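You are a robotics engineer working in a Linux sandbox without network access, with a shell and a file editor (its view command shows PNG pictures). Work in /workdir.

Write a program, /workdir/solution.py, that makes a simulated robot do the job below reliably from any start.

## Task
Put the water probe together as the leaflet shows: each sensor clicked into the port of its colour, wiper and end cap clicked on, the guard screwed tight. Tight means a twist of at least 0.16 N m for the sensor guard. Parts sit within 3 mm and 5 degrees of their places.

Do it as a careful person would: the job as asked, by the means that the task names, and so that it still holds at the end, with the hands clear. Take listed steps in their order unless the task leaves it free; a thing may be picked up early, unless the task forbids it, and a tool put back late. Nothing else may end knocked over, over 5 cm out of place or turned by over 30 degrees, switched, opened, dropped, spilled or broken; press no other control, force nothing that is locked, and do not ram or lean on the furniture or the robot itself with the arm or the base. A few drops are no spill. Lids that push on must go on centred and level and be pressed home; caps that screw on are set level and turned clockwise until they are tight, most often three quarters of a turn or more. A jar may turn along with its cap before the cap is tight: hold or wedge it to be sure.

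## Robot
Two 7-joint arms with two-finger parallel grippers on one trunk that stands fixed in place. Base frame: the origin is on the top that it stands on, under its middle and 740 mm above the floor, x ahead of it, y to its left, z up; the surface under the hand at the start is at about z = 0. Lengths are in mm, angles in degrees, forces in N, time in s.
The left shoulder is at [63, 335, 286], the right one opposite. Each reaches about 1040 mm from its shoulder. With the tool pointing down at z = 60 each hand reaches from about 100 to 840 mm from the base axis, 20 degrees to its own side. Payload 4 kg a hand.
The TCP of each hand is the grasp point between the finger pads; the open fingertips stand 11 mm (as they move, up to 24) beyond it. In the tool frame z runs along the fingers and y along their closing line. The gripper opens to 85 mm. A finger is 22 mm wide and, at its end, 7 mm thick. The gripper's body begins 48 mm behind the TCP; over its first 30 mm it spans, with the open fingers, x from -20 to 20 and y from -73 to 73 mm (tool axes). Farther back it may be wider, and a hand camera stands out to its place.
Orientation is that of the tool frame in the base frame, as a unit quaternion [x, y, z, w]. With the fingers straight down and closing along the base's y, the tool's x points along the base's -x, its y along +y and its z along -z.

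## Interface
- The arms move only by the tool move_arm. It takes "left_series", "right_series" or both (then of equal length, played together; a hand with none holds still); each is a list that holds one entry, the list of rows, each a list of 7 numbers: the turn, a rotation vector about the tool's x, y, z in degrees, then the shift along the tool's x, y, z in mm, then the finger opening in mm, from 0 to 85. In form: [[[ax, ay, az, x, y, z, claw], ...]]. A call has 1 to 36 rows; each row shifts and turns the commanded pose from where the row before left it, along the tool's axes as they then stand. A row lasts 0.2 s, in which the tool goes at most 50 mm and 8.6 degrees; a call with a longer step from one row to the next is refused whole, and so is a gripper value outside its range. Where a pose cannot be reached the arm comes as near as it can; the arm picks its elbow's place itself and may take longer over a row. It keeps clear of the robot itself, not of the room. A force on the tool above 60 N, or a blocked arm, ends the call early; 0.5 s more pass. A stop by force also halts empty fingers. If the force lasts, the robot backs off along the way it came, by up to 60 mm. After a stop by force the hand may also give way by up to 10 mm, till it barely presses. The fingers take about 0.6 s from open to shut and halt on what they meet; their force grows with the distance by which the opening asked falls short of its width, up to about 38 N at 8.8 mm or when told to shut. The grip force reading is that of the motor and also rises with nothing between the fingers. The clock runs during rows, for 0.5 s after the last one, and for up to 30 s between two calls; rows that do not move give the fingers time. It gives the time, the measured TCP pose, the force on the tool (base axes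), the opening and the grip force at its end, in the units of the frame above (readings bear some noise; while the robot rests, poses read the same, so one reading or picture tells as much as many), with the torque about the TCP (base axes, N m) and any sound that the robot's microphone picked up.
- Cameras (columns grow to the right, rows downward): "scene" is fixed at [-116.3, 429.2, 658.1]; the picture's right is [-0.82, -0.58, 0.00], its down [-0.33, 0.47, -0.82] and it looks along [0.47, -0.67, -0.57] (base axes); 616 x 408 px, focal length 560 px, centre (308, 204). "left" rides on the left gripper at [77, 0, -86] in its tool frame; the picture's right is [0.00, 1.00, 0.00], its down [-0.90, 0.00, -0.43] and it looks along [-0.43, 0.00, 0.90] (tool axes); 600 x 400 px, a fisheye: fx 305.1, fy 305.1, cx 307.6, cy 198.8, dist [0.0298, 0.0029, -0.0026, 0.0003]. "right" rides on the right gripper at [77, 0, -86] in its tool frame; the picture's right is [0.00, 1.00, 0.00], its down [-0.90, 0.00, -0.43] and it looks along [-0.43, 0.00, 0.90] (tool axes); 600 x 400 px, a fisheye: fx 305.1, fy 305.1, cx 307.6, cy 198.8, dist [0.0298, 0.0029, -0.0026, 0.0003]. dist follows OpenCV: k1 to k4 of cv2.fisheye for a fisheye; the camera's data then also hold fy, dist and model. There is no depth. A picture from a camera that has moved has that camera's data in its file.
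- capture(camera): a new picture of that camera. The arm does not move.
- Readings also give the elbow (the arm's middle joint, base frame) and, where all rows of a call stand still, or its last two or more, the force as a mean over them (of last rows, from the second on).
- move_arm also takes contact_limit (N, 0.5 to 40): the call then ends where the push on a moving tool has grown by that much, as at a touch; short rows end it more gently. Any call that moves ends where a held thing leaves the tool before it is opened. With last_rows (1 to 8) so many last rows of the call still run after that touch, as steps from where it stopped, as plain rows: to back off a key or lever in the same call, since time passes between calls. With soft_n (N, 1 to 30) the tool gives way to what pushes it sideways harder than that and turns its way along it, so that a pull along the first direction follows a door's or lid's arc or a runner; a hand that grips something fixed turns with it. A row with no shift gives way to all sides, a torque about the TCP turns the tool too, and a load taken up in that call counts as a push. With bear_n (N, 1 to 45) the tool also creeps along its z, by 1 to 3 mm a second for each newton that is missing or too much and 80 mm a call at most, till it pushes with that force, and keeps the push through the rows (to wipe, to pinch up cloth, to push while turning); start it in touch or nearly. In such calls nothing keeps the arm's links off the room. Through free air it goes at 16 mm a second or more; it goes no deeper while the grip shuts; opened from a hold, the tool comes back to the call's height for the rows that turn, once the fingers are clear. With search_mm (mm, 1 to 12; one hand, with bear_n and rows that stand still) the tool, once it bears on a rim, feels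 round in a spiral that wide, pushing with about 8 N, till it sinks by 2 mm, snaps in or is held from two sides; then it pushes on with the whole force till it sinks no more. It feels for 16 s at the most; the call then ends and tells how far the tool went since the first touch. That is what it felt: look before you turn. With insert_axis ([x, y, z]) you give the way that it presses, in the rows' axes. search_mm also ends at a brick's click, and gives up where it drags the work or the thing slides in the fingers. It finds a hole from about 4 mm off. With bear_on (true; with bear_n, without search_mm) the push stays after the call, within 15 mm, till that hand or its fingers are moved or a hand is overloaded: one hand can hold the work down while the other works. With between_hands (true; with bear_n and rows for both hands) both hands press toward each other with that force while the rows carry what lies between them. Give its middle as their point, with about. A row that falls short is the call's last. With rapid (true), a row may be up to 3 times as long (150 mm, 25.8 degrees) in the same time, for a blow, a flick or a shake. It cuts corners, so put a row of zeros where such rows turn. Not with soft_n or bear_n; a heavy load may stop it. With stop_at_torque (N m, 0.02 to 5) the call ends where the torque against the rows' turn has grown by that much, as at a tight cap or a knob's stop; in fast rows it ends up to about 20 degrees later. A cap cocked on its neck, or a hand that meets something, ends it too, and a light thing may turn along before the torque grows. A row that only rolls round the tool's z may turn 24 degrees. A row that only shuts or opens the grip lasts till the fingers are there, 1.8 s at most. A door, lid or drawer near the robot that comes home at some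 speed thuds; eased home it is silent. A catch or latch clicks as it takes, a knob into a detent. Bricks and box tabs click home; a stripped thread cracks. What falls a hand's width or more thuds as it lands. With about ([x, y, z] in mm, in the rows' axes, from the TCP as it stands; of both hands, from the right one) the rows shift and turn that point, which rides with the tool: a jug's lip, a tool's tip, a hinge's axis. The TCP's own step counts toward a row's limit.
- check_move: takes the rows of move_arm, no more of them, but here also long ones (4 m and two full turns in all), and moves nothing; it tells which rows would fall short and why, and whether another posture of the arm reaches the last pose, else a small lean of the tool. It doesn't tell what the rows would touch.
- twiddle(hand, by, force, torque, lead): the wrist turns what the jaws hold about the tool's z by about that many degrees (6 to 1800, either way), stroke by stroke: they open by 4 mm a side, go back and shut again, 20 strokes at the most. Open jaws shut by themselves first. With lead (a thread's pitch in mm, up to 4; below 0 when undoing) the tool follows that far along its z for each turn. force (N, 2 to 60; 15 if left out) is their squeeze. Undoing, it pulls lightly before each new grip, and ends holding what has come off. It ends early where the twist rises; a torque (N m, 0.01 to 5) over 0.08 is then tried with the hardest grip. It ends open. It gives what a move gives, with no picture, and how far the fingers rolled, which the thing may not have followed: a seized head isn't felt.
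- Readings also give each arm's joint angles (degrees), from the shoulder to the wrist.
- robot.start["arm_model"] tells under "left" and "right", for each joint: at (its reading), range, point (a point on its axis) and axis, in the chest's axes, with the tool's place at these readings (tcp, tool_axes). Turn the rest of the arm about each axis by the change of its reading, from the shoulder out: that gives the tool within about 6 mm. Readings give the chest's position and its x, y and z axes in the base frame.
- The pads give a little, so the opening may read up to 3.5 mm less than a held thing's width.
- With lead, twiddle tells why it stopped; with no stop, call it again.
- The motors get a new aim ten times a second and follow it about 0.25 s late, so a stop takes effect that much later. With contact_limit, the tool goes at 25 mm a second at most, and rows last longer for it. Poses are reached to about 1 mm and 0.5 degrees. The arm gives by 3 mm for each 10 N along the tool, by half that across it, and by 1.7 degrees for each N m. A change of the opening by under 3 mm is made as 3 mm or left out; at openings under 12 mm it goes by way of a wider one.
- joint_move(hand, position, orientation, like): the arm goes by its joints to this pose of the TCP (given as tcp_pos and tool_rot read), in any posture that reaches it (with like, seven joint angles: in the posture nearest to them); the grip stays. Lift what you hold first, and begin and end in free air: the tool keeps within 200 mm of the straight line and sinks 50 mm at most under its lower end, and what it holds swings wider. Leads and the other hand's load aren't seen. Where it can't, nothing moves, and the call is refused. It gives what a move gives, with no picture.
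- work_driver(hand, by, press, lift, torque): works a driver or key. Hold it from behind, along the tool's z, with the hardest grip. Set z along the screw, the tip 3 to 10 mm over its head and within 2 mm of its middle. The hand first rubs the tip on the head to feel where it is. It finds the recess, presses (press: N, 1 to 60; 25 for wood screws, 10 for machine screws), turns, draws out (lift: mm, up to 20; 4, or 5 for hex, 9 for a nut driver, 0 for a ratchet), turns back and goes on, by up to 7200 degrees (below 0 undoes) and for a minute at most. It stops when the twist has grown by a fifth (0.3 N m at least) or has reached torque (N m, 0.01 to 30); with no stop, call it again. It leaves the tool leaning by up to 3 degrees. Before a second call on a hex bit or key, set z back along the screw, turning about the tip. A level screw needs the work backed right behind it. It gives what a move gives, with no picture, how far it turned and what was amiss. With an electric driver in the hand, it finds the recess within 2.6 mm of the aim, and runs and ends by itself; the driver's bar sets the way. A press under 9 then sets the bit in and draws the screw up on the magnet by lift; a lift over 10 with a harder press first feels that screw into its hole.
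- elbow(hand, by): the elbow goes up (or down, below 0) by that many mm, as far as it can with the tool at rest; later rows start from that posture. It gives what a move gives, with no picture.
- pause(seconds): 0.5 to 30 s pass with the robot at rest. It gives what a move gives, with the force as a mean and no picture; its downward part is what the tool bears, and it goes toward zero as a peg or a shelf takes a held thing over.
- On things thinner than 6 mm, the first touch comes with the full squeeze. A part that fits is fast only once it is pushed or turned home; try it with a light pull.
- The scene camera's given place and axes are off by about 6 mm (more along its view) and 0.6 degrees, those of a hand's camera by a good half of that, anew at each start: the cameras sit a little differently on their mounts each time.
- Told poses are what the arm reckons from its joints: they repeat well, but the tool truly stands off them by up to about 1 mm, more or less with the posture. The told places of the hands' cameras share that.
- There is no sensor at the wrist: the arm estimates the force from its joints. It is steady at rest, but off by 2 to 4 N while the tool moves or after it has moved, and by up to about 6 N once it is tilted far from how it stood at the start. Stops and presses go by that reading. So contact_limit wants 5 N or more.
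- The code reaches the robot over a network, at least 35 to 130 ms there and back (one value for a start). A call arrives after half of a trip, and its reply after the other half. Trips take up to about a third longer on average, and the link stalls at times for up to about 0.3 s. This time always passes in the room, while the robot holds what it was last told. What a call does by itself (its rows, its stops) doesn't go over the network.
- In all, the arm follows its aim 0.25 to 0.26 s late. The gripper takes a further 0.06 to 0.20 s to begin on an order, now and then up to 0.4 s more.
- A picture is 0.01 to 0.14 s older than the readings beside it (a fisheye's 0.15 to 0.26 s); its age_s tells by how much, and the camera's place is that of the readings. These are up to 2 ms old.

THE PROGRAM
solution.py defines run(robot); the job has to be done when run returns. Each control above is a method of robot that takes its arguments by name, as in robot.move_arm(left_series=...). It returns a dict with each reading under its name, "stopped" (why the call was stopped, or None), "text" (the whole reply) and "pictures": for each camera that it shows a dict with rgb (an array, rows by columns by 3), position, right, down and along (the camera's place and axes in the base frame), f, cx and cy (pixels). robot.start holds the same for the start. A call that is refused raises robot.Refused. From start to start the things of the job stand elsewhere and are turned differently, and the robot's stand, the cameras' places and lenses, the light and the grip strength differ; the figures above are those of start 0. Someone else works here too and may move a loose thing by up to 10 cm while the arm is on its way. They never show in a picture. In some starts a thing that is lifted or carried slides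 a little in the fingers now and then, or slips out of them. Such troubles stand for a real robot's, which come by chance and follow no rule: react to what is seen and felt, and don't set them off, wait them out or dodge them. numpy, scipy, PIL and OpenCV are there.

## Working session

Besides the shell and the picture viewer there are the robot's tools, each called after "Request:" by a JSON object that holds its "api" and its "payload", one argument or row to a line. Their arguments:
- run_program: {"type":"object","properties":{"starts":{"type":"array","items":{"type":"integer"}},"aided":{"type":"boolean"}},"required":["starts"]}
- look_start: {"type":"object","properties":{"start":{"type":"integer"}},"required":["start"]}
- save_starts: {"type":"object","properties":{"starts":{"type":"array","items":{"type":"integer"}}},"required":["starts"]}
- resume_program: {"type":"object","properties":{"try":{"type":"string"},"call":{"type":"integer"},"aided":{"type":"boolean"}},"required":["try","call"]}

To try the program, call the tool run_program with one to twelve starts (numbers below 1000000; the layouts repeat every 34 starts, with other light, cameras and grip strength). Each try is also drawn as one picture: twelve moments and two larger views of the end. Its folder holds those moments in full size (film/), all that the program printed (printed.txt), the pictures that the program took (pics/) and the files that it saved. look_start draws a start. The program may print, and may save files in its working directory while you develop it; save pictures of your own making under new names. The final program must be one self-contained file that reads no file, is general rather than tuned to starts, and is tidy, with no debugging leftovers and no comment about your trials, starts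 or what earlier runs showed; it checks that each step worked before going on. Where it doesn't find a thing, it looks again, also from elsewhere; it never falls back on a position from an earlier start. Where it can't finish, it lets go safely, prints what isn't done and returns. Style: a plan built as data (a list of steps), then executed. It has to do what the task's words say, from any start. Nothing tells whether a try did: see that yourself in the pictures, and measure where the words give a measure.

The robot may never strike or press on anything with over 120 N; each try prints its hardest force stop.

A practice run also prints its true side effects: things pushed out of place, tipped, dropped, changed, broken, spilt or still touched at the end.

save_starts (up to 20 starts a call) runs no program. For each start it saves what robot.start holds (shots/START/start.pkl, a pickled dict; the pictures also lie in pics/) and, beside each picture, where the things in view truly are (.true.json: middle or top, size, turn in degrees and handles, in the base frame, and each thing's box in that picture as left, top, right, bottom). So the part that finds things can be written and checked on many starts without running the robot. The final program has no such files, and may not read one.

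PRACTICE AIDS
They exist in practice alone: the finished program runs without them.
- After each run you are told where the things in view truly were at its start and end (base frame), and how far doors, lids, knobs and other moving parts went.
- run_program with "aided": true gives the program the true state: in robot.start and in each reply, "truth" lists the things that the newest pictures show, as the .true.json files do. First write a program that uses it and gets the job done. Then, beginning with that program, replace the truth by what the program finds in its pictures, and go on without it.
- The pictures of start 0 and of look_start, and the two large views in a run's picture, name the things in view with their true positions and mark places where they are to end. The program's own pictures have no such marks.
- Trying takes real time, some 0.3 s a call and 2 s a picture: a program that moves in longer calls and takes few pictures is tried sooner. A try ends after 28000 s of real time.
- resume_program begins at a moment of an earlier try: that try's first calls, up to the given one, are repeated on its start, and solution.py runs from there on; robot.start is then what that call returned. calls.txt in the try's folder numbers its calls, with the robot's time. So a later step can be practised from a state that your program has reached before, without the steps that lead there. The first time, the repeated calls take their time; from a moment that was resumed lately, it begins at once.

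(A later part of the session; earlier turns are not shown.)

```bash
cd /workdir && cat src/70_grasp.py src/75_bench.py
```

```text
# ---------------------------------------------------------------- choosing a grip

STANDOFF = 55.0
AWKWARD = 110.0     # the cost above which a grip is a poor one


def grip_frame(part, lean, inset, offset):
    """The tool in the part's frame. It leans by lean from the part's axis, and the part's hold
    lies inset from the fingertips and offset from the middle of the pads."""
    rot = turn(EY, lean) @ DOWN
    return frame(rot, part.hold * EZ - rot @ (offset, 0, fingertip(part.width) - inset))


def grip_cost(part, grip):
    """How poor a grip is, by the length and depth of the line on which the pads meet the part."""
    heights = np.hstack([np.arange(low + 0.25, high, 0.5) for low, high, radius, _ in part.profile
                         if abs(radius - part.width / 2) < 0.5])
    x, _, z = carry(inverse(grip), heights[:, None] * EZ).T
    inside = np.minimum(PAD_WIDTH / 2 - np.abs(x), fingertip(part.width) - z)
    inside = inside[(inside > 0) & (z > fingertip(part.width) - 36)]
    if len(inside) < 12 or inside.max() < 3.4:
        return np.inf
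    return max(18 - len(inside) / 2, 0) * 1.5 + max(7 - inside.max(), 0) * 3


def rolled(place, degrees):
    return place @ frame(turn(EZ, degrees))


def way_in(tool):
    """Tool frames from the standoff to the grip."""
    return [shifted(tool, -distance * tool[:3, 2]) for distance in (STANDOFF, 30, 15, 6, 0)]


def hover_height(part):
    """How high over its place a part is clear of all that is on the probe."""
    return {GUARD: 95, CAP: 28}.get(part, 80)


def way_down(part, tool):
    """Tool frames from above a part's place to where the fingers let it go."""
    return [shifted(tool, share * hover_height(part) * EZ) for share in (1, 0.6, 0.3, 0.1, 0)]


def tightness(room, ways, balls, least):
    """For each way of the tool, a cost for passing things closely; infinite under the least gap of the fingertips."""
    ways, costs, tips = np.array(ways), np.zeros(len(ways)), balls[:, 3] < 6
    for group, frames, needed, wanted, weight in ((balls[tips], slice(-1, None), least, 0, 0),
                                                  (balls[~tips], slice(None), 5, 25, 1),
                                                  (balls[tips], slice(None), least, 5, 3)):
        live = np.isfinite(costs)
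        if live.any():
            gaps = room.gap_at(ways[live, frames].reshape(-1, 4, 4), group).reshape(live.sum(), -1).min(axis=1)
            costs[live] += np.where(gaps >= needed, weight * np.maximum(wanted - gaps, 0), np.inf)
    return costs


def cheapest(arm, room, ways, costs, near=None):
    """The cost, posture and index of the best of these ways for one arm."""
    best = (np.inf, None, None)
    for i in np.argsort(costs):
        if costs[i] >= best[0]:
            break
        cost, posture = arm.best_posture([ways[i][0], ways[i][-1]], room, near)
        if cost + costs[i] < best[0]:
            best = (cost + costs[i], posture, i)
    return best


def cheapest_arm(arms, room, ways, costs):
    """The arm, the posture and the index of the best of these ways."""
    offers = [(*cheapest(arm, room, ways, costs), arm) for arm in arms]
    cost, posture, index, arm = min(offers, key=lambda offer: offer[0])
    if cost == np.inf:
        raise Setback("no hand can get there")
    return arm, posture, index


def pick_ways(part, place, grip, opening, room):
    rolls = np.arange(0, 360, 10.0) if upright(place) else np.add.outer((0, 180), np.arange(-36, 37, 12)).ravel()
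    ways = [way_in(rolled(place, roll) @ grip) for roll in rolls]
    costs = tightness(room, ways, hand_balls(opening), 0.8)
    if not upright(place):
        costs += np.abs((rolls + 90) % 180 - 90) / 2
    return ways, np.where([way[0][2, 2] < -0.2 for way in ways], costs, np.inf)


def place_ways(part, goal, grip, room, gap):
    ways = [way_down(part, rolled(goal, roll) @ grip) for roll in np.arange(0, 360, 15.0)]
    return ways, tightness(room, ways, hand_balls(part.width + 5), gap)


def repeat_costs(ways, tried):
    """For each way, a cost if it ends in much the same grip as one that was tried before."""
    tools, costs = np.array(ways)[:, -1], np.zeros(len(ways))
    for tool in tried:
        alike = np.abs(tools[:, :3, 1] @ tool[:3, 1]) * (tools[:, :3, 2] @ tool[:3, 2]) > 0.96
        costs += 80 * (alike & (np.linalg.norm(tools[:, :3, 3] - tool[:3, 3], axis=1) < 16))
    return costs


def lean_cost(place, lean):
    """A grip is better the less it leans, and with the camera on the side of the part's foot."""
    if upright(place):
        return abs(lean) / 2 + (lean > 0) * lean / 2
    return abs(abs(lean) - 45) / 3 + (lean > 0) * 25


@dataclass
class Grip:
    cost: float = np.inf
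    part: Part = None       # with the chosen hold as its first
    opening: float = None
    arm: Arm = None
    way: list = None


def choose_grip(bench, part, place, goal):
    """The best grip that also sets the part at goal, or None. Other holds and less open fingers are a second choice."""
    best = Grip()
    for penalty, slack in ((0, 14 if part.width < 30 else 24), (25, 8)):
        for index, hold in enumerate(part.holds):
            taken = replace(part, holds=(hold,))
            if best.cost > AWKWARD:
                draft = Grip(penalty + 25 * bool(index), taken, taken.width + slack)
                best = better_grip(bench, best, draft, place, goal)
    note("grip cost", best.cost)  # DEV
    return best if best.arm else None


def better_grip(bench, best, draft, place, goal):
    """The best of all grips with the hold and the opening of a draft, if it is better than best."""
    part, room, gap = draft.part, bench.room(draft.part), 2.0 if upright(goal) else 0.5
    leans = (0, 12, 24, 36, 48) if upright(place) else (30, 40, 50, 60, 70, 80, 90, 100)
    for lean in sorted({side * lean for lean in leans for side in (1, -1)}, key=lambda lean: lean_cost(place, lean)):
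        grips = [grip_frame(part, lean, inset, offset) for inset in (4, 6, 10, 15) for offset in (0, -4, 4, -7, 7)]
        options = []
        for grip in sorted(grips, key=lambda grip: grip_cost(part, grip)):
            cost = draft.cost + lean_cost(place, lean) + grip_cost(part, grip)
            if cost >= min([best.cost - 15] + [option[0] for option in options]):
                break
            ways, costs = pick_ways(part, place, grip, draft.opening, room)
            picks = ways, costs + repeat_costs(ways, bench.tried)
            if np.isfinite(picks[1]).any():
                places = place_ways(part, goal, grip, room, gap)
                typical = sum(np.sort(costs)[len(costs) // 12] for costs in (picks[1], places[1]))
                options.append((cost + min(typical, picks[1].min() + places[1].min() + 20), cost, picks, places))
        for _, cost, picks, places in sorted(options, key=lambda option: option[0])[:2]:
            for arm in bench.arms:
                pick_cost, posture, index = cheapest(arm, room, *picks)
                if cost + pick_cost < best.cost:
                    total = cost + pick_cost + cheapest(arm, room, *places, near=posture)[0]
                    if total < best.cost:
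                        best = replace(draft, cost=total, arm=arm, way=picks[0][index])
    return best


# ---------------------------------------------------------------- the bench

NEAR_SPOTS = [(-20, y) for y in (-310, -130, 130, 310)]
FAR_SPOTS = [(x, y) for y in (-480, -220, 0, 220, 480) for x in (-140, 40)]
SHOWN = 0.37        # the least support of an outline that is really there


class Bench:
    """What is known of the things on the table, and the looking that keeps it up to date."""

    def __init__(self, robot):
        self.robot = robot
        self.state = dict(robot.start, clicked=False)
        self.arms = [Arm(robot, side, self.state) for side in ("left", "right")]
        self.arms[0].other, self.arms[1].other = self.arms[::-1]
        self.site = None        # the board's frame as first seen
        self.board = None
        self.probe = None       # the frame of the probe's top
        self.ports = {"centre": np.zeros(3)}
        self.places = {}        # the frames of the loose parts
        self.fitted = []        # the parts that are fast on the probe
        self.origin = None      # the frame at which the held part was picked up
        self.holes = []         # the frames at which parts stood in the rack
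        self.tried = []         # the tool frames of the grips that were tried

    def home(self, part):
        return self.probe @ frame(pos=self.ports[part.port] + part.seat * EZ)

    def stand(self, part):
        """Where a part is let go on the probe."""
        return shifted(self.home(part), THREAD_START * (part == GUARD) * EZ)

    def on_probe(self, part):
        """Whether a part stands loose at its place on the probe."""
        return part in self.places and np.linalg.norm((self.places[part] - self.stand(part))[:3, 3]) < 20

    def fasten(self, part):
        del self.places[part]
        self.fitted.append(part)

    def assembly(self, bars=True):
        """The probe with what is fast on it."""
        solids = Solids()
        for low, high, radius, colour in PROBE_PROFILE:
            solids.add_rod(*carry(self.probe, [low * EZ, high * EZ]), radius, colour)
        for name, port in self.ports.items():
            solids.add_rod(*carry(self.probe, [port, port + 0.2 * EZ]), 4.2, "black")
            if name != "centre":
                solids.add_rod(*carry(self.probe, [port, port + 0.1 * EZ]), 7.5, "any")
        return sum((part.solids(self.home(part), bars) for part in self.fitted), solids)

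    def ground(self):
        """The table and the board."""
        solids = Solids()
        solids.add_box(frame(), (-2000, -2000, -100), (2000, 2000, 0))
        solids.add_box(self.board, (*-np.array(BOARD_HALF), 0), (*BOARD_HALF, BOARD_TOP))
        return solids

    def fixtures(self):
        """The board's rack, holder and nest."""
        solids = Solids()
        solids.add_box(self.board, (-88, 46, 0), (-62, 209, 22))
        solids.add_box(self.board, (-28, 187, 0), (-2, 213, 22))
        solids.add_rod(self.probe[:3, 3] * (1, 1, 0), self.probe[:3, 3] * (1, 1, 0) + 21 * EZ, 36)
        return solids

    def bounds(self):
        """The limits of the work space: the leaflet and the wall behind it, and both sides."""
        solids, site = Solids(), frame(pos=self.site[:3, 3])
        solids.add_box(site @ frame(turn(EY, 15), (116, 0, 0)), (0, -420, 0), (200, 420, 302))
        solids.add_box(site, (275, -2000, 0), (600, 2000, 2000))
        solids.add_box(site, (-300, -1100, 0), (600, -680, 2000))
        solids.add_box(site, (-300, 630, 0), (600, 1500, 130))
        return solids

    def loose(self, without=None):
        return sum((part.solids(place) for part, place in self.places.items() if part != without), Solids())

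    def things(self, without=None):
        """All that stands on the ground."""
        return self.bounds() + self.fixtures() + self.assembly() + self.loose(without)

    def room(self, without=None):
        return self.ground() + self.things(without)

    def robot_base(self):
        return trunk() + self.arms[0].column() + self.arms[1].column()

    def park(self, arm):
        """Bring an arm to its rest, raised and off to its own side."""
        side = np.sign(arm.kin.shoulder[1])
        spot = (200, side * np.clip(side * self.site[1, 3] + 540, 320, 600), 400)
        ways = [[frame(turn(EZ, yaw) @ DOWN, spot)] for yaw in range(0, 360, 30)]
        if np.linalg.norm(arm.tool[:3, 3] - spot) > 20:
            room = self.room()
            _, posture, _ = cheapest(arm, room, ways, tightness(room, ways, hand_balls(85), 20))
            arm.travel(posture, room)
            arm.rest = arm.posture

    def go(self, arm, posture, room):
        self.park(arm.other)
        arm.travel(posture, room)

    def look(self, arms, target, directions, distance, unlike=()):
        """A view of target along one of the directions, turned away from the views in unlike."""
        aim = turn(EZ, np.arange(0, 360, 30.0)) @ turn(EX, -8.0)
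        cameras = np.array([axis_frame(target - distance * way, way) @ frame(rot) for way in directions for rot in aim])
        ways, room = (cameras @ inverse(CAMERA))[:, None], self.room()
        costs = tightness(room, ways, hand_balls(85), 15) + 30
        for view in unlike:
            same_right, same_along = (cameras[:, :3, k] @ view.camera[:3, k] for k in (0, 2))
            costs += (10 * same_right + 30 * same_along ** 4) / len(unlike)
        arm, posture, _ = cheapest_arm(arms, room, ways, costs)
        if arm.opening < 85:
            arm.set_opening(85)
        self.go(arm, posture, room)
        return arm.capture()

    def look_twice(self, target, tilt, distance):
        """Two views of target from different sides, by the same camera."""
        directions = cone(tilt, range(0, 360, 60))
        first = self.look(self.arms, target, directions, distance)
        return [first, self.look([first.arm], target, directions, distance, [first])]

    def sweep(self, spots, arms):
        """Views from above of the spots, given from the board's middle, that can be reached."""
        views = []
        for spot in sorted(spots, key=lambda spot: abs(spot[1] + self.site[1, 3] - arms[0].tool[1, 3])):
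            with suppress(Setback):
                views.append(self.look(arms, self.site[:3, 3] + (*spot, 0), [-EZ, *cone(15, (0, 90, 270))], 310))
        return views

    def scene(self):
        return View(self.arms[0].call("capture", camera="scene")["pictures"]["scene"])

    def move_board(self, views, step, yaws):
        """Find the board again; the probe goes along with it. Tells whether it was seen."""
        patch = Patch(self.site[:2, 3] - (290, 420), self.site[:2, 3] + (260, 420), BOARD_TOP / 2, step)
        yaw = np.degrees(np.arctan2(self.board[1, 0], self.board[0, 0]))
        board, score = find_board(views, self.assembly(), patch, yaw + yaws)
        note("board", board[:3, 3], np.degrees(np.arctan2(board[1, 0], board[0, 0])), score)  # DEV
        if score > 0.5:
            self.board = board
        return score > 0.5

    def refit_probe(self, view, spread, held=Solids()):
        """Correct the probe's frame by a view. Tells whether the probe shows there."""
        shape = self.assembly(bars=False).moved(inverse(self.probe))
        blocks = self.fixtures() + self.loose() + held
        probe, support = fit(shape, self.probe, (spread, spread, 0, 0, 0, spread), [view], blocks)
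        note_fit("probe", None, self.probe, probe, support, self.assembly(bars=False), [view])  # DEV
        if support > SHOWN:
            self.probe = probe
        return support > SHOWN

    def check_probe(self, arm):
        """Look at the probe; if it has gone, find it again with the board."""
        def look():
            return self.look([arm], self.probe[:3, 3] + 10 * EZ, cone(28, range(0, 360, 60)), 230)

        if self.refit_probe(look(), 2.5):
            return
        before = self.board
        self.move_board([self.scene(), *self.sweep(NEAR_SPOTS, self.arms)], 3.0, np.arange(-30, 31, 1.0))
        probe = self.board @ inverse(before) @ self.probe
        if np.linalg.norm((probe - self.probe)[:3, 3]) > 4:
            self.probe = probe
        self.refit_probe(look(), 5)
        raise Setback("the probe was not where it had been")

    def refit(self, part, place, views, spread):
        """The frame and the support of a part near place, for a spread about its middle."""
        middle = frame(pos=part.length / 2 * EZ)
        blocks = self.ground() + self.fixtures() + self.assembly() + self.loose(part)
        pivot, support = fit(part.solids(inverse(middle), bars=False), place @ middle, spread, views, blocks)
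        note_fit("rest", part, place, pivot @ inverse(middle), support, part.solids(place, bars=False), views)  # DEV
        return pivot @ inverse(middle), support

    def refit_resting(self, part, place, views, shift):
        """The same for a part that stands or lies on the board or the table."""
        if upright(place):
            ground = self.ground() + (self.fixtures() if part.plug else Solids())
            return self.refit(part, part.resting(place, ground), views, (shift, shift, 0.2, 0.3, 0.3, 0))
        if len(views) > 1:
            place, _ = self.refit(part, part.resting(place, self.ground()), views, (2, shift, shift, shift, 3, 0))
        return self.refit(part, part.resting(place, self.ground()), views, (0.2, shift, shift, shift, 0.3, 0))

    def spot(self, part, views):
        """The frame at which the views show a part, or None."""
        eyes = np.array([view.camera[:2, 3] for view in views])
        low = np.maximum(eyes.min(axis=0) - 280, (-60, self.site[1, 3] - 620))
        high = np.minimum(eyes.max(axis=0) + 280, self.site[:2, 3] + (260, 620))
        blocks = self.robot_base() + self.assembly() + self.bounds()

        def best_of(guesses):
            fits = [(None, 0.0)]
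            for place in (place for score, place in guesses if score > 0.25):
                points = part.balls(place)[None, :, :3]
                worth = [view.shows(points, blocks).mean() ** 2 / np.linalg.norm(view.camera[:3, 3] - place[:3, 3])
                         for view in views]
                fits.append(self.refit_resting(part, place, [views[i] for i in np.argsort(worth)[-4:]], 5))
            return max(fits, key=lambda result: result[1])

        fits = [best_of([standing_guess(part, views, blocks, low, high)])]
        if fits[0][1] < SHOWN + 0.08 and part != CAP:
            fits.append(best_of(lying_guesses(part, views, blocks, low, high)))
            if part == GUARD and fits[1][1] > 0:
                fits.append(best_of([(1, fits[1][0] @ frame(pos=along * EZ)) for along in (-20, 20)]))
        place, support = max(fits, key=lambda result: result[1])
        return place if support > SHOWN - 0.07 else None

    def spot_all(self, views):
        for part in PARTS[::-1]:
            place = None if part in self.fitted or self.on_probe(part) or not views else self.spot(part, views)
            if place is not None:
                self.places[part] = place

    def look_over(self):
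        """See anew where the probe and the loose parts are."""
        views = self.sweep(NEAR_SPOTS, self.arms)
        if views and not self.on_probe(GUARD):
            with suppress(Setback):
                self.check_probe(views[-1].arm)
        self.spot_all(views)

    def find_on_probe(self, part):
        """Look for a part at or just above its place on the probe. Tells whether it is there."""
        place, play = self.stand(part), 5 if part == GUARD else 1
        views = self.look_twice(carry(place, 0.6 * part.length * EZ), 30, 220)
        place, support = self.refit(part, place, views, (play, play, play, 4, 4, 0))
        self.places.pop(part, None)
        if support > SHOWN:
            self.places[part] = place
        return self.on_probe(part)

    def locate(self, part):
        """Find a loose part from close by, searching ever wider if it is not where it was."""
        lost = part not in self.places and self.origin is not None
        if (lost or self.on_probe(part)) and self.find_on_probe(part):
            return
        for spots in (None, None, NEAR_SPOTS, None, None, FAR_SPOTS, None, None):
            views = self.sweep(spots, self.arms) if spots else []
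            if not spots and part in self.places:
                views = self.look_twice(carry(self.places[part], part.length / 2 * EZ), 24, 200)
                place, support = self.refit_resting(part, self.places.pop(part), views, 4)
                if support > SHOWN:
                    self.places[part] = ribs_down(place, views) if part == GUARD else place
                    return
            place = self.spot(part, views) if views else None
            if place is not None:
                self.places[part] = place
        if not self.find_on_probe(part):
            raise Setback(f"the {part.name} is nowhere to be seen")
```

```bash
cd /workdir && cat src/80_steps.py src/90_run.py
```

```text
# ---------------------------------------------------------------- handling a part

FIRM = (0.5, 0.5, 0.5, 0.6, 0.8, 0)     # the spread of a held part that has not slid
SLID = (1.5, 0.6, 5, 1, 6, 0)
DRAG = 35.0
HOPS = [(0, 0), (2, 0), (-2, 0), (0, 2), (0, -2), (4, 0), (-4, 0), (2, 2), (-2, -2), (2, -2), (-2, 2)]


def in_rack(part, place):
    return bool(part.plug) and upright(place)


def grasp(arm, part, place):
    """Shut the fingers on a part, which they centre between them."""
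    held = inverse(arm.tool) @ place
    rot = swing(held[:3, 2], held[:3, 2] * (1, 0, 1)) @ held[:3, :3]
    arm.set_opening(0)
    arm.part, arm.held = part, frame(rot, carry(held, part.hold * EZ) * (1, 0, 1) - part.hold * rot[:, 2])
    arm.check_hold()


def reach(arm, goal, part):
    """Bring the open fingers to a tool frame near a part."""
    if arm.feel(goal, 5) and arm.feel(goal, 5) and np.linalg.norm((goal - arm.tool)[:3, 3]) > 3:
        raise Setback(f"something is in the way to the {part.name}")


def pick_up(bench, grip):
    """Lift a part with a chosen grip."""
    arm, part = grip.arm, grip.part
    place = bench.places[part]
    tool = inverse(place) @ grip.way[-1]
    note("grip", arm.side, part.hold, grip.opening, "lean", angle_between(-tool[:3, 2], EZ), tool[2, 0], carry(inverse(tool), part.hold * EZ))  # DEV
    bench.check_probe(arm)
    bench.tried.append(grip.way[-1])
    arm.set_opening(grip.opening)
    bench.go(arm, arm.best_posture([grip.way[0], grip.way[-1]], bench.room(part))[1], bench.room())
    for distance, shift in ((22, 2.0), (0, 1.0)):
        place, support = bench.refit_resting(part, place, [arm.capture()], shift)
        if support < SHOWN - 0.04:
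            raise Setback(f"the {part.name} is no longer where it was")
        reach(arm, place @ tool @ frame(pos=-distance * EZ), part)
    grasp(arm, part, place)
    bench.origin, bench.state["clicked"] = bench.places.pop(part), False
    if in_rack(part, place):
        bench.holes.append(place)
    arm.rise(45)
    arm.check_hold()


def measure(arm, view, blocks, spread, pitch=0.0):
    """The held part's frame in the tool's as a view shows it, and the support."""
    place = arm.tool @ arm.held
    along, across = place[:3, 2], unit(np.cross(arm.tool[:3, 1], place[:3, 2]))
    pivot = frame(np.array([across, np.cross(along, across), along]).T, carry(place, arm.part.hold * EZ))
    local = inverse(pivot) @ place
    pivot, support = fit(arm.part.solids(local, bars=False), pivot @ frame(turn(EY, pitch)), spread, [view], blocks)
    note_fit("held", arm.part, place, pivot @ local, support, arm.part.solids(place, bars=False), [view])  # DEV
    return inverse(arm.tool) @ pivot @ local, support


def has_slid(bench, arm):
    """Look at the held part, and take up any slide in the fingers. Tells whether there was one."""
    view, blocks = arm.capture(), bench.assembly()
    arm.check_hold()
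    _, firm = measure(arm, view, blocks, FIRM)
    held, support = measure(arm, view, blocks, SLID)
    if support < SHOWN:
        turned = [measure(arm, view, blocks, SLID, pitch) for pitch in (-30, -15, 15, 30)]
        held, support = max([(held, support), *turned], key=lambda result: result[1])
    slid = support > max(firm + 0.03, SHOWN) and np.linalg.norm((held - arm.held)[:3, 3]) > 2.5
    if slid:
        note("SLID", (held - arm.held)[:3, 3], angle_between(held[:3, 2], arm.held[:3, 2]))  # DEV
        arm.held = held
    return slid


def hover(bench, arm, goal):
    """Carry the held part to above goal."""
    for _ in range(4):
        room = bench.room()
        _, posture, _ = cheapest(arm, room, *place_ways(arm.part, goal, inverse(arm.held), room, -1.0))
        bench.go(arm, posture, room)
        if not has_slid(bench, arm):
            return
    raise Setback(f"the {arm.part.name} keeps sliding in the fingers")


def aim(bench, arm, goal):
    """Where to send the held part's foot so that it comes to goal, by a picture of it from just above."""
    view, part = arm.capture(), arm.part
    held, support = measure(arm, view, bench.assembly(), FIRM)
    if support > SHOWN - 0.07:
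        goal = shifted(goal, arm.tool[:3, :3] @ (arm.held - held)[:3, 3] * (1, 1, 0))
    before = bench.home(part)
    if part != GUARD and np.linalg.norm((goal - before)[:3, 3]) < 10:
        bench.refit_probe(view, 1.0, part.solids(arm.tool @ arm.held))
    return shifted(goal, (bench.home(part) - before)[:3, 3])


def sink(arm, goal):
    """Lower the held part towards goal until it stands on something."""
    for _ in range(3):
        before = arm.above(goal)
        if not arm.feel(arm.aligned(goal), 2.5) or before - arm.above(goal) < 1.5 or arm.above(goal) < 4:
            break


def feel_round(arm):
    """Press down and feel round for the opening."""
    arm.play(arm.still(4), bear_n=8, search_mm=4, insert_axis=(arm.tool[:3, :3].T @ -EZ).tolist())


def set_down(bench, arm, goal, depth):
    """Lower the held part into a place of some depth; where it stands up on the rim, try a little to the side."""
    part, probe = arm.part, bench.probe
    hover(bench, arm, goal)
    for hop in HOPS:
        arm.feel(arm.aligned(shifted(goal, (depth + 12) * EZ)), 5)
        across = unit(arm.tool[:3, 1] * (1, 1, 0))
        bench.probe = probe
        spot = shifted(aim(bench, arm, goal), hop[0] * np.cross(across, EZ) + hop[1] * across)
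        arm.settle(arm.aligned(shifted(spot, (depth + 4) * EZ)))
        sink(arm, shifted(spot, -2 * EZ))
        note("lowered", hop, arm.above(goal), "foot off", (arm.tool @ arm.held - spot)[:2, 3], true_of(arm, part))  # DEV
        if part == CAP and depth and arm.above(goal) > 3.5:
            feel_round(arm)
            note("searched", arm.above(goal), true_of(arm, part))  # DEV
        arm.check_hold()
        if arm.above(goal) < max(depth / 2, 4):
            return
        arm.rise(hover_height(part) - arm.above(goal))
        if has_slid(bench, arm):
            hover(bench, arm, goal)
    raise Setback(f"the {part.name} does not go in")


def let_go(bench, arm, place):
    """Open the fingers, leave the held part standing at place, and draw the hand back."""
    part, arm.part = arm.part, None
    bench.places[part] = place
    arm.set_opening(part.width + {WIPER: 9, GUARD: 24, CAP: 24}.get(part, 5))
    arm.withdraw(bench.room())


def free_places(bench, part):
    """Frames at which a part could be set down: the rack's empty holes, and the spots with the most room."""
    for hole in bench.holes if part in SENSORS else ():
        if bench.loose().gap(carry(hole, 30 * EZ)[None, None], 0)[0] > 20:
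            yield hole
    spots = carry(bench.board, [(x, y, 40) for x in (-40, 0) for y in (-360, -310, -170, -130, 130, 170, 310, 360)])
    room = np.minimum((bench.things(part) + bench.robot_base()).gap(spots[:, None], 0), 110)
    for spot in spots[np.argsort(np.linalg.norm(spots - bench.places[part][:3, 3], axis=1) / 12 - room)[:3]]:
        axes = [EZ] if part == CAP else turn(EZ, np.array([90.0, 270, 135, 225, 45, 315])) @ EX
        for axis in axes:
            yield part.resting(axis_frame(spot - part.length / 2 * axis, axis), bench.ground())


def plan_move(bench, part):
    """A grip and a goal for setting a part down where it is easy to take, or None."""
    place = bench.places[part]
    if not choose_grip(bench, part, place, place):
        return None
    for goal in free_places(bench, part):
        later = choose_grip(bench, part, goal, bench.stand(part))
        grip = later and later.cost < 150 and choose_grip(bench, part, place, goal)
        if grip:
            return grip, goal
    return None


def plan_drag(bench, part):
    """The arm, its posture and the tool's way for drawing a part by its top towards more room."""
    place, room = bench.places[part], bench.room(part)
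    balls, things = part.balls(place), bench.things(part) + bench.robot_base()
    if (balls[:, 2] - balls[:, 3]).max() < BOARD_TOP - 1:
        things.boxes.append(bench.ground().boxes[1])
    tops = [carry(place, part.length * EZ)] if upright(place) else [
        carry(place, hold * EZ) + replace(part, holds=(hold,)).width / 2 * EZ for hold in part.holds]
    rots = [swing(-EZ, way) @ turn(EZ, yaw) @ DOWN
            for way in (-EZ, *cone(25, range(0, 360, 60))) for yaw in range(0, 360, 30)]
    ways, costs = [], []
    for shift in DRAG * turn(EZ, np.arange(0, 360, 30.0)) @ EX:
        gaps = np.array([things.gap(balls[:, None, :3] + share * shift, balls[:, 3:]) for share in (0, 0.25, 0.5, 1)])
        if gaps.min() > min(gaps[0].min(), 0) - 1:
            above = things.gap((tops[0] + shift + 90 * EZ)[None, None], 0)[0]
            gain = 4 * np.minimum(gaps[1:], 30).mean() + min(above, 110)
            for top in tops:
                tools = [frame(rot, top - (fingertip(0) + 12 * np.hypot(*rot[:2, 2])) * rot[:, 2]) for rot in rots]
                ways += [[shifted(tool, move) for move in (30 * EZ, 0, shift / 2, shift)] for tool in tools]
                costs += [60 * np.hypot(*rot[:2, 2]) - gain for rot in rots]
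    if not ways:
        raise Setback(f"the {part.name} is shut in")
    costs = np.array(costs) - min(costs) + tightness(room, ways, hand_balls(0), 0.8)
    arm, posture, index = cheapest_arm(bench.arms, room, ways, costs)
    return arm, posture, ways[index]


def drag(bench, part):
    arm, posture, way = plan_drag(bench, part)
    arm.set_opening(0)
    bench.go(arm, posture, bench.room())
    arm.feel(shifted(way[1], -6 * EZ), 2.5)
    note("drag", arm.tool[2, 3] - way[1][2, 3], way[-1][:3, 3] - way[1][:3, 3], true_of(arm, part))  # DEV
    arm.slide(shifted(arm.tool, way[-1][:3, 3] - way[1][:3, 3] - EZ), 4, contact_limit=14)
    arm.rise(50)
    note("dragged", true_of(arm, part))  # DEV


def make_way(bench, part):
    """Move a part that cannot be put on from where it is, or else a part close by, to where there is room."""
    balls, racked = part.balls(bench.places[part]), in_rack(part, bench.places[part])
    gaps = {other: other.solids(bench.places[other]).gap(balls[None, :, :3], balls[:, 3])[0] for other in PARTS
            if other == part or other in bench.places and not in_rack(other, bench.places[other])}
    for other in sorted((other for other in gaps if gaps[other] < (70 if racked else 20)), key=gaps.get):
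        if other != part:
            bench.locate(other)
        move = plan_move(bench, other)
        if move:
            grip, goal = move
            note("moving aside", other.name, goal[:3, 3], goal[:3, 2])  # DEV
            pick_up(bench, grip)
            set_down(bench, grip.arm, goal, PLUG * in_rack(other, goal))
            let_go(bench, grip.arm, goal)
            return
    if racked:
        raise Setback(f"there is no way to grip the {part.name}")
    drag(bench, part)


def put_on(bench, part):
    """Bring a part to its place on the probe and let it stand there."""
    for _ in range(5):
        bench.locate(part)
        if bench.on_probe(part):
            return
        grip = choose_grip(bench, part, bench.places[part], bench.stand(part))
        if grip:
            pick_up(bench, grip)
            set_down(bench, grip.arm, bench.stand(part), {GUARD: 72, CAP: 7}.get(part, PLUG))
            let_go(bench, grip.arm, bench.stand(part))
            return
        make_way(bench, part)
    raise Setback(f"there is no way to grip the {part.name}")


def come_above(bench, part, point, opening, yaws, height):
    """Bring a hand, pointing down, to some height above a point of a part on the probe. Returns its arm."""
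    ways = [[frame(turn(EZ, yaw) @ DOWN, point + rise * EZ) for rise in (height, 0)] for yaw in yaws]
    room = bench.room(part)
    arm, posture, _ = cheapest_arm(bench.arms, room, ways, tightness(room, ways, hand_balls(opening), 1.0))
    arm.set_opening(opening)
    bench.go(arm, posture, bench.room())
    return arm


# ---------------------------------------------------------------- the steps

TIGHT = 0.3             # N m
STROKE = 130.0          # degrees


def find_bench(bench):
    """Find the board in the pictures from where the cameras stand, or else from higher up."""
    patch, views = Patch((0, -760), (700, 760), BOARD_TOP / 2, 5.0), []
    for least in (0.72, 0.62):
        views += [bench.scene()] + [arm.capture() for arm in bench.arms]
        board, score = find_board(views, Solids(), patch, np.arange(-45, 46, 3.0))
        note("board", board[:3, 3], score)  # DEV
        if score > least:
            bench.site = bench.board = board
            bench.probe = board @ frame(pos=(-15, 0, PROBE_TOP))
            return
        for arm in bench.arms:
            arm.slide(frame(arm.tool[:3, :3], (300, arm.tool[1, 3], 430)))
    raise Setback("the board is not to be seen")


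def read_ports(bench, arm):
    """Look at the ports from several sides: this gives their places and colours, and the camera's mount."""
    arm.mount, arm.calibrated = np.eye(4), False
    views, sightings = [], []
    for tilt, distance in ((10, 260), (35, 180), (35, 200), (10, 170), (35, 180), (25, 230), (25, 200)):
        views.append(bench.look([arm], bench.probe[:3, 3], cone(tilt, range(0, 360, 45)), distance, views))
        ports = find_ports(views[-1], bench.probe, 12 if sightings else 45)
        if ports:
            sightings.append((views[-1], ports[0]))
            mount, bench.probe, misfit = calibrate(sightings, bench.probe)
            note("calibration", len(sightings), mount[:3, 3], bench.probe[:3, 3], misfit, ports[1])  # DEV
            if len(sightings) >= 5 and misfit < 1.2:
                arm.mount, arm.calibrated = mount, True
                order = min(permutations(sensor.port for sensor in SENSORS),
                            key=lambda order: np.abs(wrap(ports[1] - [HUES[colour][0] for colour in order])).sum())
                bench.ports.update(zip(order, port_points(np.eye(4))))
                return views
    raise Setback("the probe's ports are not to be seen")


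def survey(bench):
    """Find the probe and all the parts."""
    find_bench(bench)
    clear_hands(bench)
    views = []
    for arm in bench.arms:
        views += read_ports(bench, arm)
        views += bench.sweep([spot for spot in NEAR_SPOTS if spot[1] * arm.kin.shoulder[1] > 0], [arm])
    bench.move_board(views, 2.0, np.arange(-4, 4.1, 0.5))
    bench.site = bench.board
    bench.spot_all(views)


def click_home(bench, part):
    """Put a part on, and press it down with shut fingertips, ever harder, until it clicks."""
    put_on(bench, part)
    top = carry(bench.home(part), (part.length + fingertip(0)) * EZ)
    arm = come_above(bench, part, top, 0, range(0, 360, 15), 30)
    for height, step in ((8, 5), (-7, 2)):
        arm.feel(frame(arm.tool[:3, :3], top + height * EZ), step)
    note("touched", arm.tool[2, 3] - top[2])  # DEV
    for force in (16, 24, 31, 38, 45):
        if arm.tool[2, 3] > top[2] - 4 and not bench.state["clicked"]:
            arm.play(arm.still(8), bear_n=force)
    height = arm.tool[2, 3] - top[2]
    note("pressed", bench.state["clicked"], force, height, true_of(arm, part))  # DEV
    arm.rise(50)
    if abs(height) > 4:
        raise Setback(f"the {part.name} is not in its place")
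    if not bench.state["clicked"]:
        raise Setback(f"the {part.name} did not click")
    bench.fasten(part)


def shuts_out(bench, first, second):
    """Whether it would be hard to put in the second sensor once the first is in."""
    later = copy(bench)
    later.places, later.fitted = dict(bench.places), list(bench.fitted)
    later.fasten(first)
    grip = choose_grip(later, second, later.places[second], later.stand(second))
    return not grip or grip.cost > AWKWARD


def click_both(bench, *pair):
    """Click in the two sensors of one step of the leaflet, in an order that leaves room for both."""
    if all(part in bench.places and not bench.on_probe(part) for part in pair) and shuts_out(bench, *pair):
        pair = pair[::-1]
    for part in sorted(pair, key=bench.on_probe, reverse=True):
        if part not in bench.fitted:
            click_home(bench, part)


def take_guard(bench):
    """Take the guard, where it stands round the sensors, by its upper ring from above. Returns the arm,
    and how far the highest point of its foot stood above its seat."""
    if not bench.find_on_probe(GUARD):
        raise Setback("the guard is not on the probe")
    place = bench.places[GUARD]
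    ring = carry(place, GUARD.hold * EZ)
    lean = (ring - bench.probe[:3, 3]) * (1, 1, 0)
    yaws = np.degrees(np.arctan2(lean[1], lean[0])) + np.arange(90, 450, 180 if np.linalg.norm(lean) > 3 else 30)
    arm = come_above(bench, GUARD, ring + 10 * EZ, 85, yaws, 45)
    closer, support = bench.refit(GUARD, place, [arm.capture()], (1, 1, 0.3, 0.5, 0.5, 0))
    place = closer if support > SHOWN else place
    foot, ring = place[:3, 3], carry(place, GUARD.hold * EZ)
    across = arm.tool[:3, 1]
    reach(arm, frame(arm.tool[:3, :3], ring + 10 * EZ - across * np.clip((ring - foot) @ across, -8, 8)), GUARD)
    grasp(arm, GUARD, place)
    return arm, foot[2] - bench.home(GUARD)[2, 3] + GUARD.width / 2 * np.hypot(*place[:2, 2])


def set_on_thread(bench, arm):
    """Lift the guard off the rim of the neck, and lower it again, level and centred."""
    seat = bench.home(GUARD)
    arm.rise(NECK + 3 - arm.above(seat), 3)
    spot = aim(bench, arm, seat)
    arm.settle(arm.aligned(shifted(spot, (NECK + 3) * EZ)))
    sink(arm, shifted(spot, (THREAD_START - 2) * EZ))
    note("neck", arm.above(seat), true_of(arm, GUARD))  # DEV
    if arm.above(seat) > (THREAD_START + NECK) / 2:
        feel_round(arm)
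        note("neck searched", arm.above(seat), true_of(arm, GUARD))  # DEV
    arm.roll(60, 8, bear_n=6, stop_at_torque=TIGHT)
    note("neck turned", arm.above(seat), true_of(arm, GUARD))  # DEV


def turn_tight(bench, arm):
    """Turn the guard, stroke by stroke about the middle of the wrist's range, until it stops twice running."""
    arm.roll(36, 8, bear_n=6, stop_at_torque=TIGHT)
    stops = 0
    for _ in range(16):
        arm.set_opening(GUARD.width + 16)
        if not stops:
            arm.roll(-STROKE / 2 - arm.kin.wrist(arm.posture), 20)
        if arm.link_gap(arm.posture[None], bench.room(), Solids())[0] < 12:
            raise Setback(f"the {arm.side} arm has no room to turn the guard")
        reply = arm.call("twiddle", hand=arm.side, by=STROKE, force=30, torque=TIGHT, lead=PITCH)
        note("twiddled", reply["stopped"], reply["fingers rolled"], true_of(arm, GUARD), true_of(arm, None))  # DEV
        stops = stops + 1 if "torque" in (reply["stopped"] or "") else 0
        if stops > 1 and reply["fingers rolled"] < 20:
            return
    raise Setback("the guard does not get tight")


def screw_on(bench, part):
    """Put the guard on, set it level on its thread, and turn it until it is tight."""
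    put_on(bench, part)
    for _ in range(4):
        arm, height = take_guard(bench)
        note("guard stands at", height)  # DEV
        if height < NECK - 2.7:
            break
        set_on_thread(bench, arm)
        let_go(bench, arm, bench.stand(part))
    else:
        raise Setback("the guard does not go over the neck")
    turn_tight(bench, arm)
    let_go(bench, arm, bench.home(part))
    if not bench.find_on_probe(part) or bench.places[part][2, 3] > bench.home(part)[2, 3] + 3.5:
        raise Setback("the guard is not screwed home")
    bench.fasten(part)


def clear_hands(bench):
    for arm in bench.arms:
        bench.park(arm)


def put_back(bench, arm):
    """Set the held part down where it was picked up, or else lower it to what is below."""
    part, origin = arm.part, bench.origin
    for _ in range(2):
        with suppress(Setback):
            arm.check_hold()
            arm.rise(np.clip(hover_height(part) - arm.above(bench.home(part)), 0, 100))
            set_down(bench, arm, origin, PLUG * in_rack(part, origin))
            let_go(bench, arm, origin)
            return
    arm.check_hold()
    balls = part.balls(arm.tool @ arm.held)
    lowest = shifted(arm.tool, -(balls[:, 2] - balls[:, 3]).min() * EZ)
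    for _ in range(3):
        arm.feel(lowest, 5)


def back_off(bench):
    """Put back what is carried, and draw back the hands."""
    for arm in bench.arms:
        if arm.part and arm.part not in bench.places:
            with suppress(Setback):
                put_back(bench, arm)
        arm.part = None
        if arm.tool[2, 3] < 250:
            if arm.read("gripper_width") > 4:
                arm.set_opening(min(arm.read("gripper_width") + 8, 85))
            arm.withdraw(bench.room())


# ---------------------------------------------------------------- the plan

ATTEMPTS = 8
TROUBLES = (Setback, ArithmeticError, LookupError, ValueError)
PLAN = [
    ("find the probe and its parts", survey, ()),
    ("click in the red and the blue sensor", click_both, (RED, BLUE)),
    ("click in the green and the yellow sensor", click_both, (GREEN, YELLOW)),
    ("click in the wiper", click_home, (WIPER,)),
    ("screw the guard tight", screw_on, (GUARD,)),
    ("click on the end cap", click_home, (CAP,)),
    ("take the hands clear", clear_hands, ()),
]


def carry_out(bench, name, action, arguments):
    """Try one step until it has worked, looking the bench over again after a setback. Tells whether it did."""
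    for attempt in range(ATTEMPTS):
        try:
            note("STEP", name)  # DEV
            if attempt and arguments:
                bench.look_over()
            action(bench, *arguments)
            print(f"Done: {name}.")
            return True
        except TROUBLES as setback:
            print(f"Setback, trying to {name}: {setback}.")
            note("SETBACK", setback)  # DEV
            note("TRACE", "" if isinstance(setback, Setback) else __import__("traceback").format_exc())  # DEV
            with suppress(*TROUBLES):
                back_off(bench)
    return False


def run(robot):
    bench = Bench(robot)
    for index, step in enumerate(PLAN):
        if not carry_out(bench, *step):
            print("Not done: " + "; ".join(name for name, _, _ in PLAN[index:]) + ".")
            return
    print("The probe is put together.")
```

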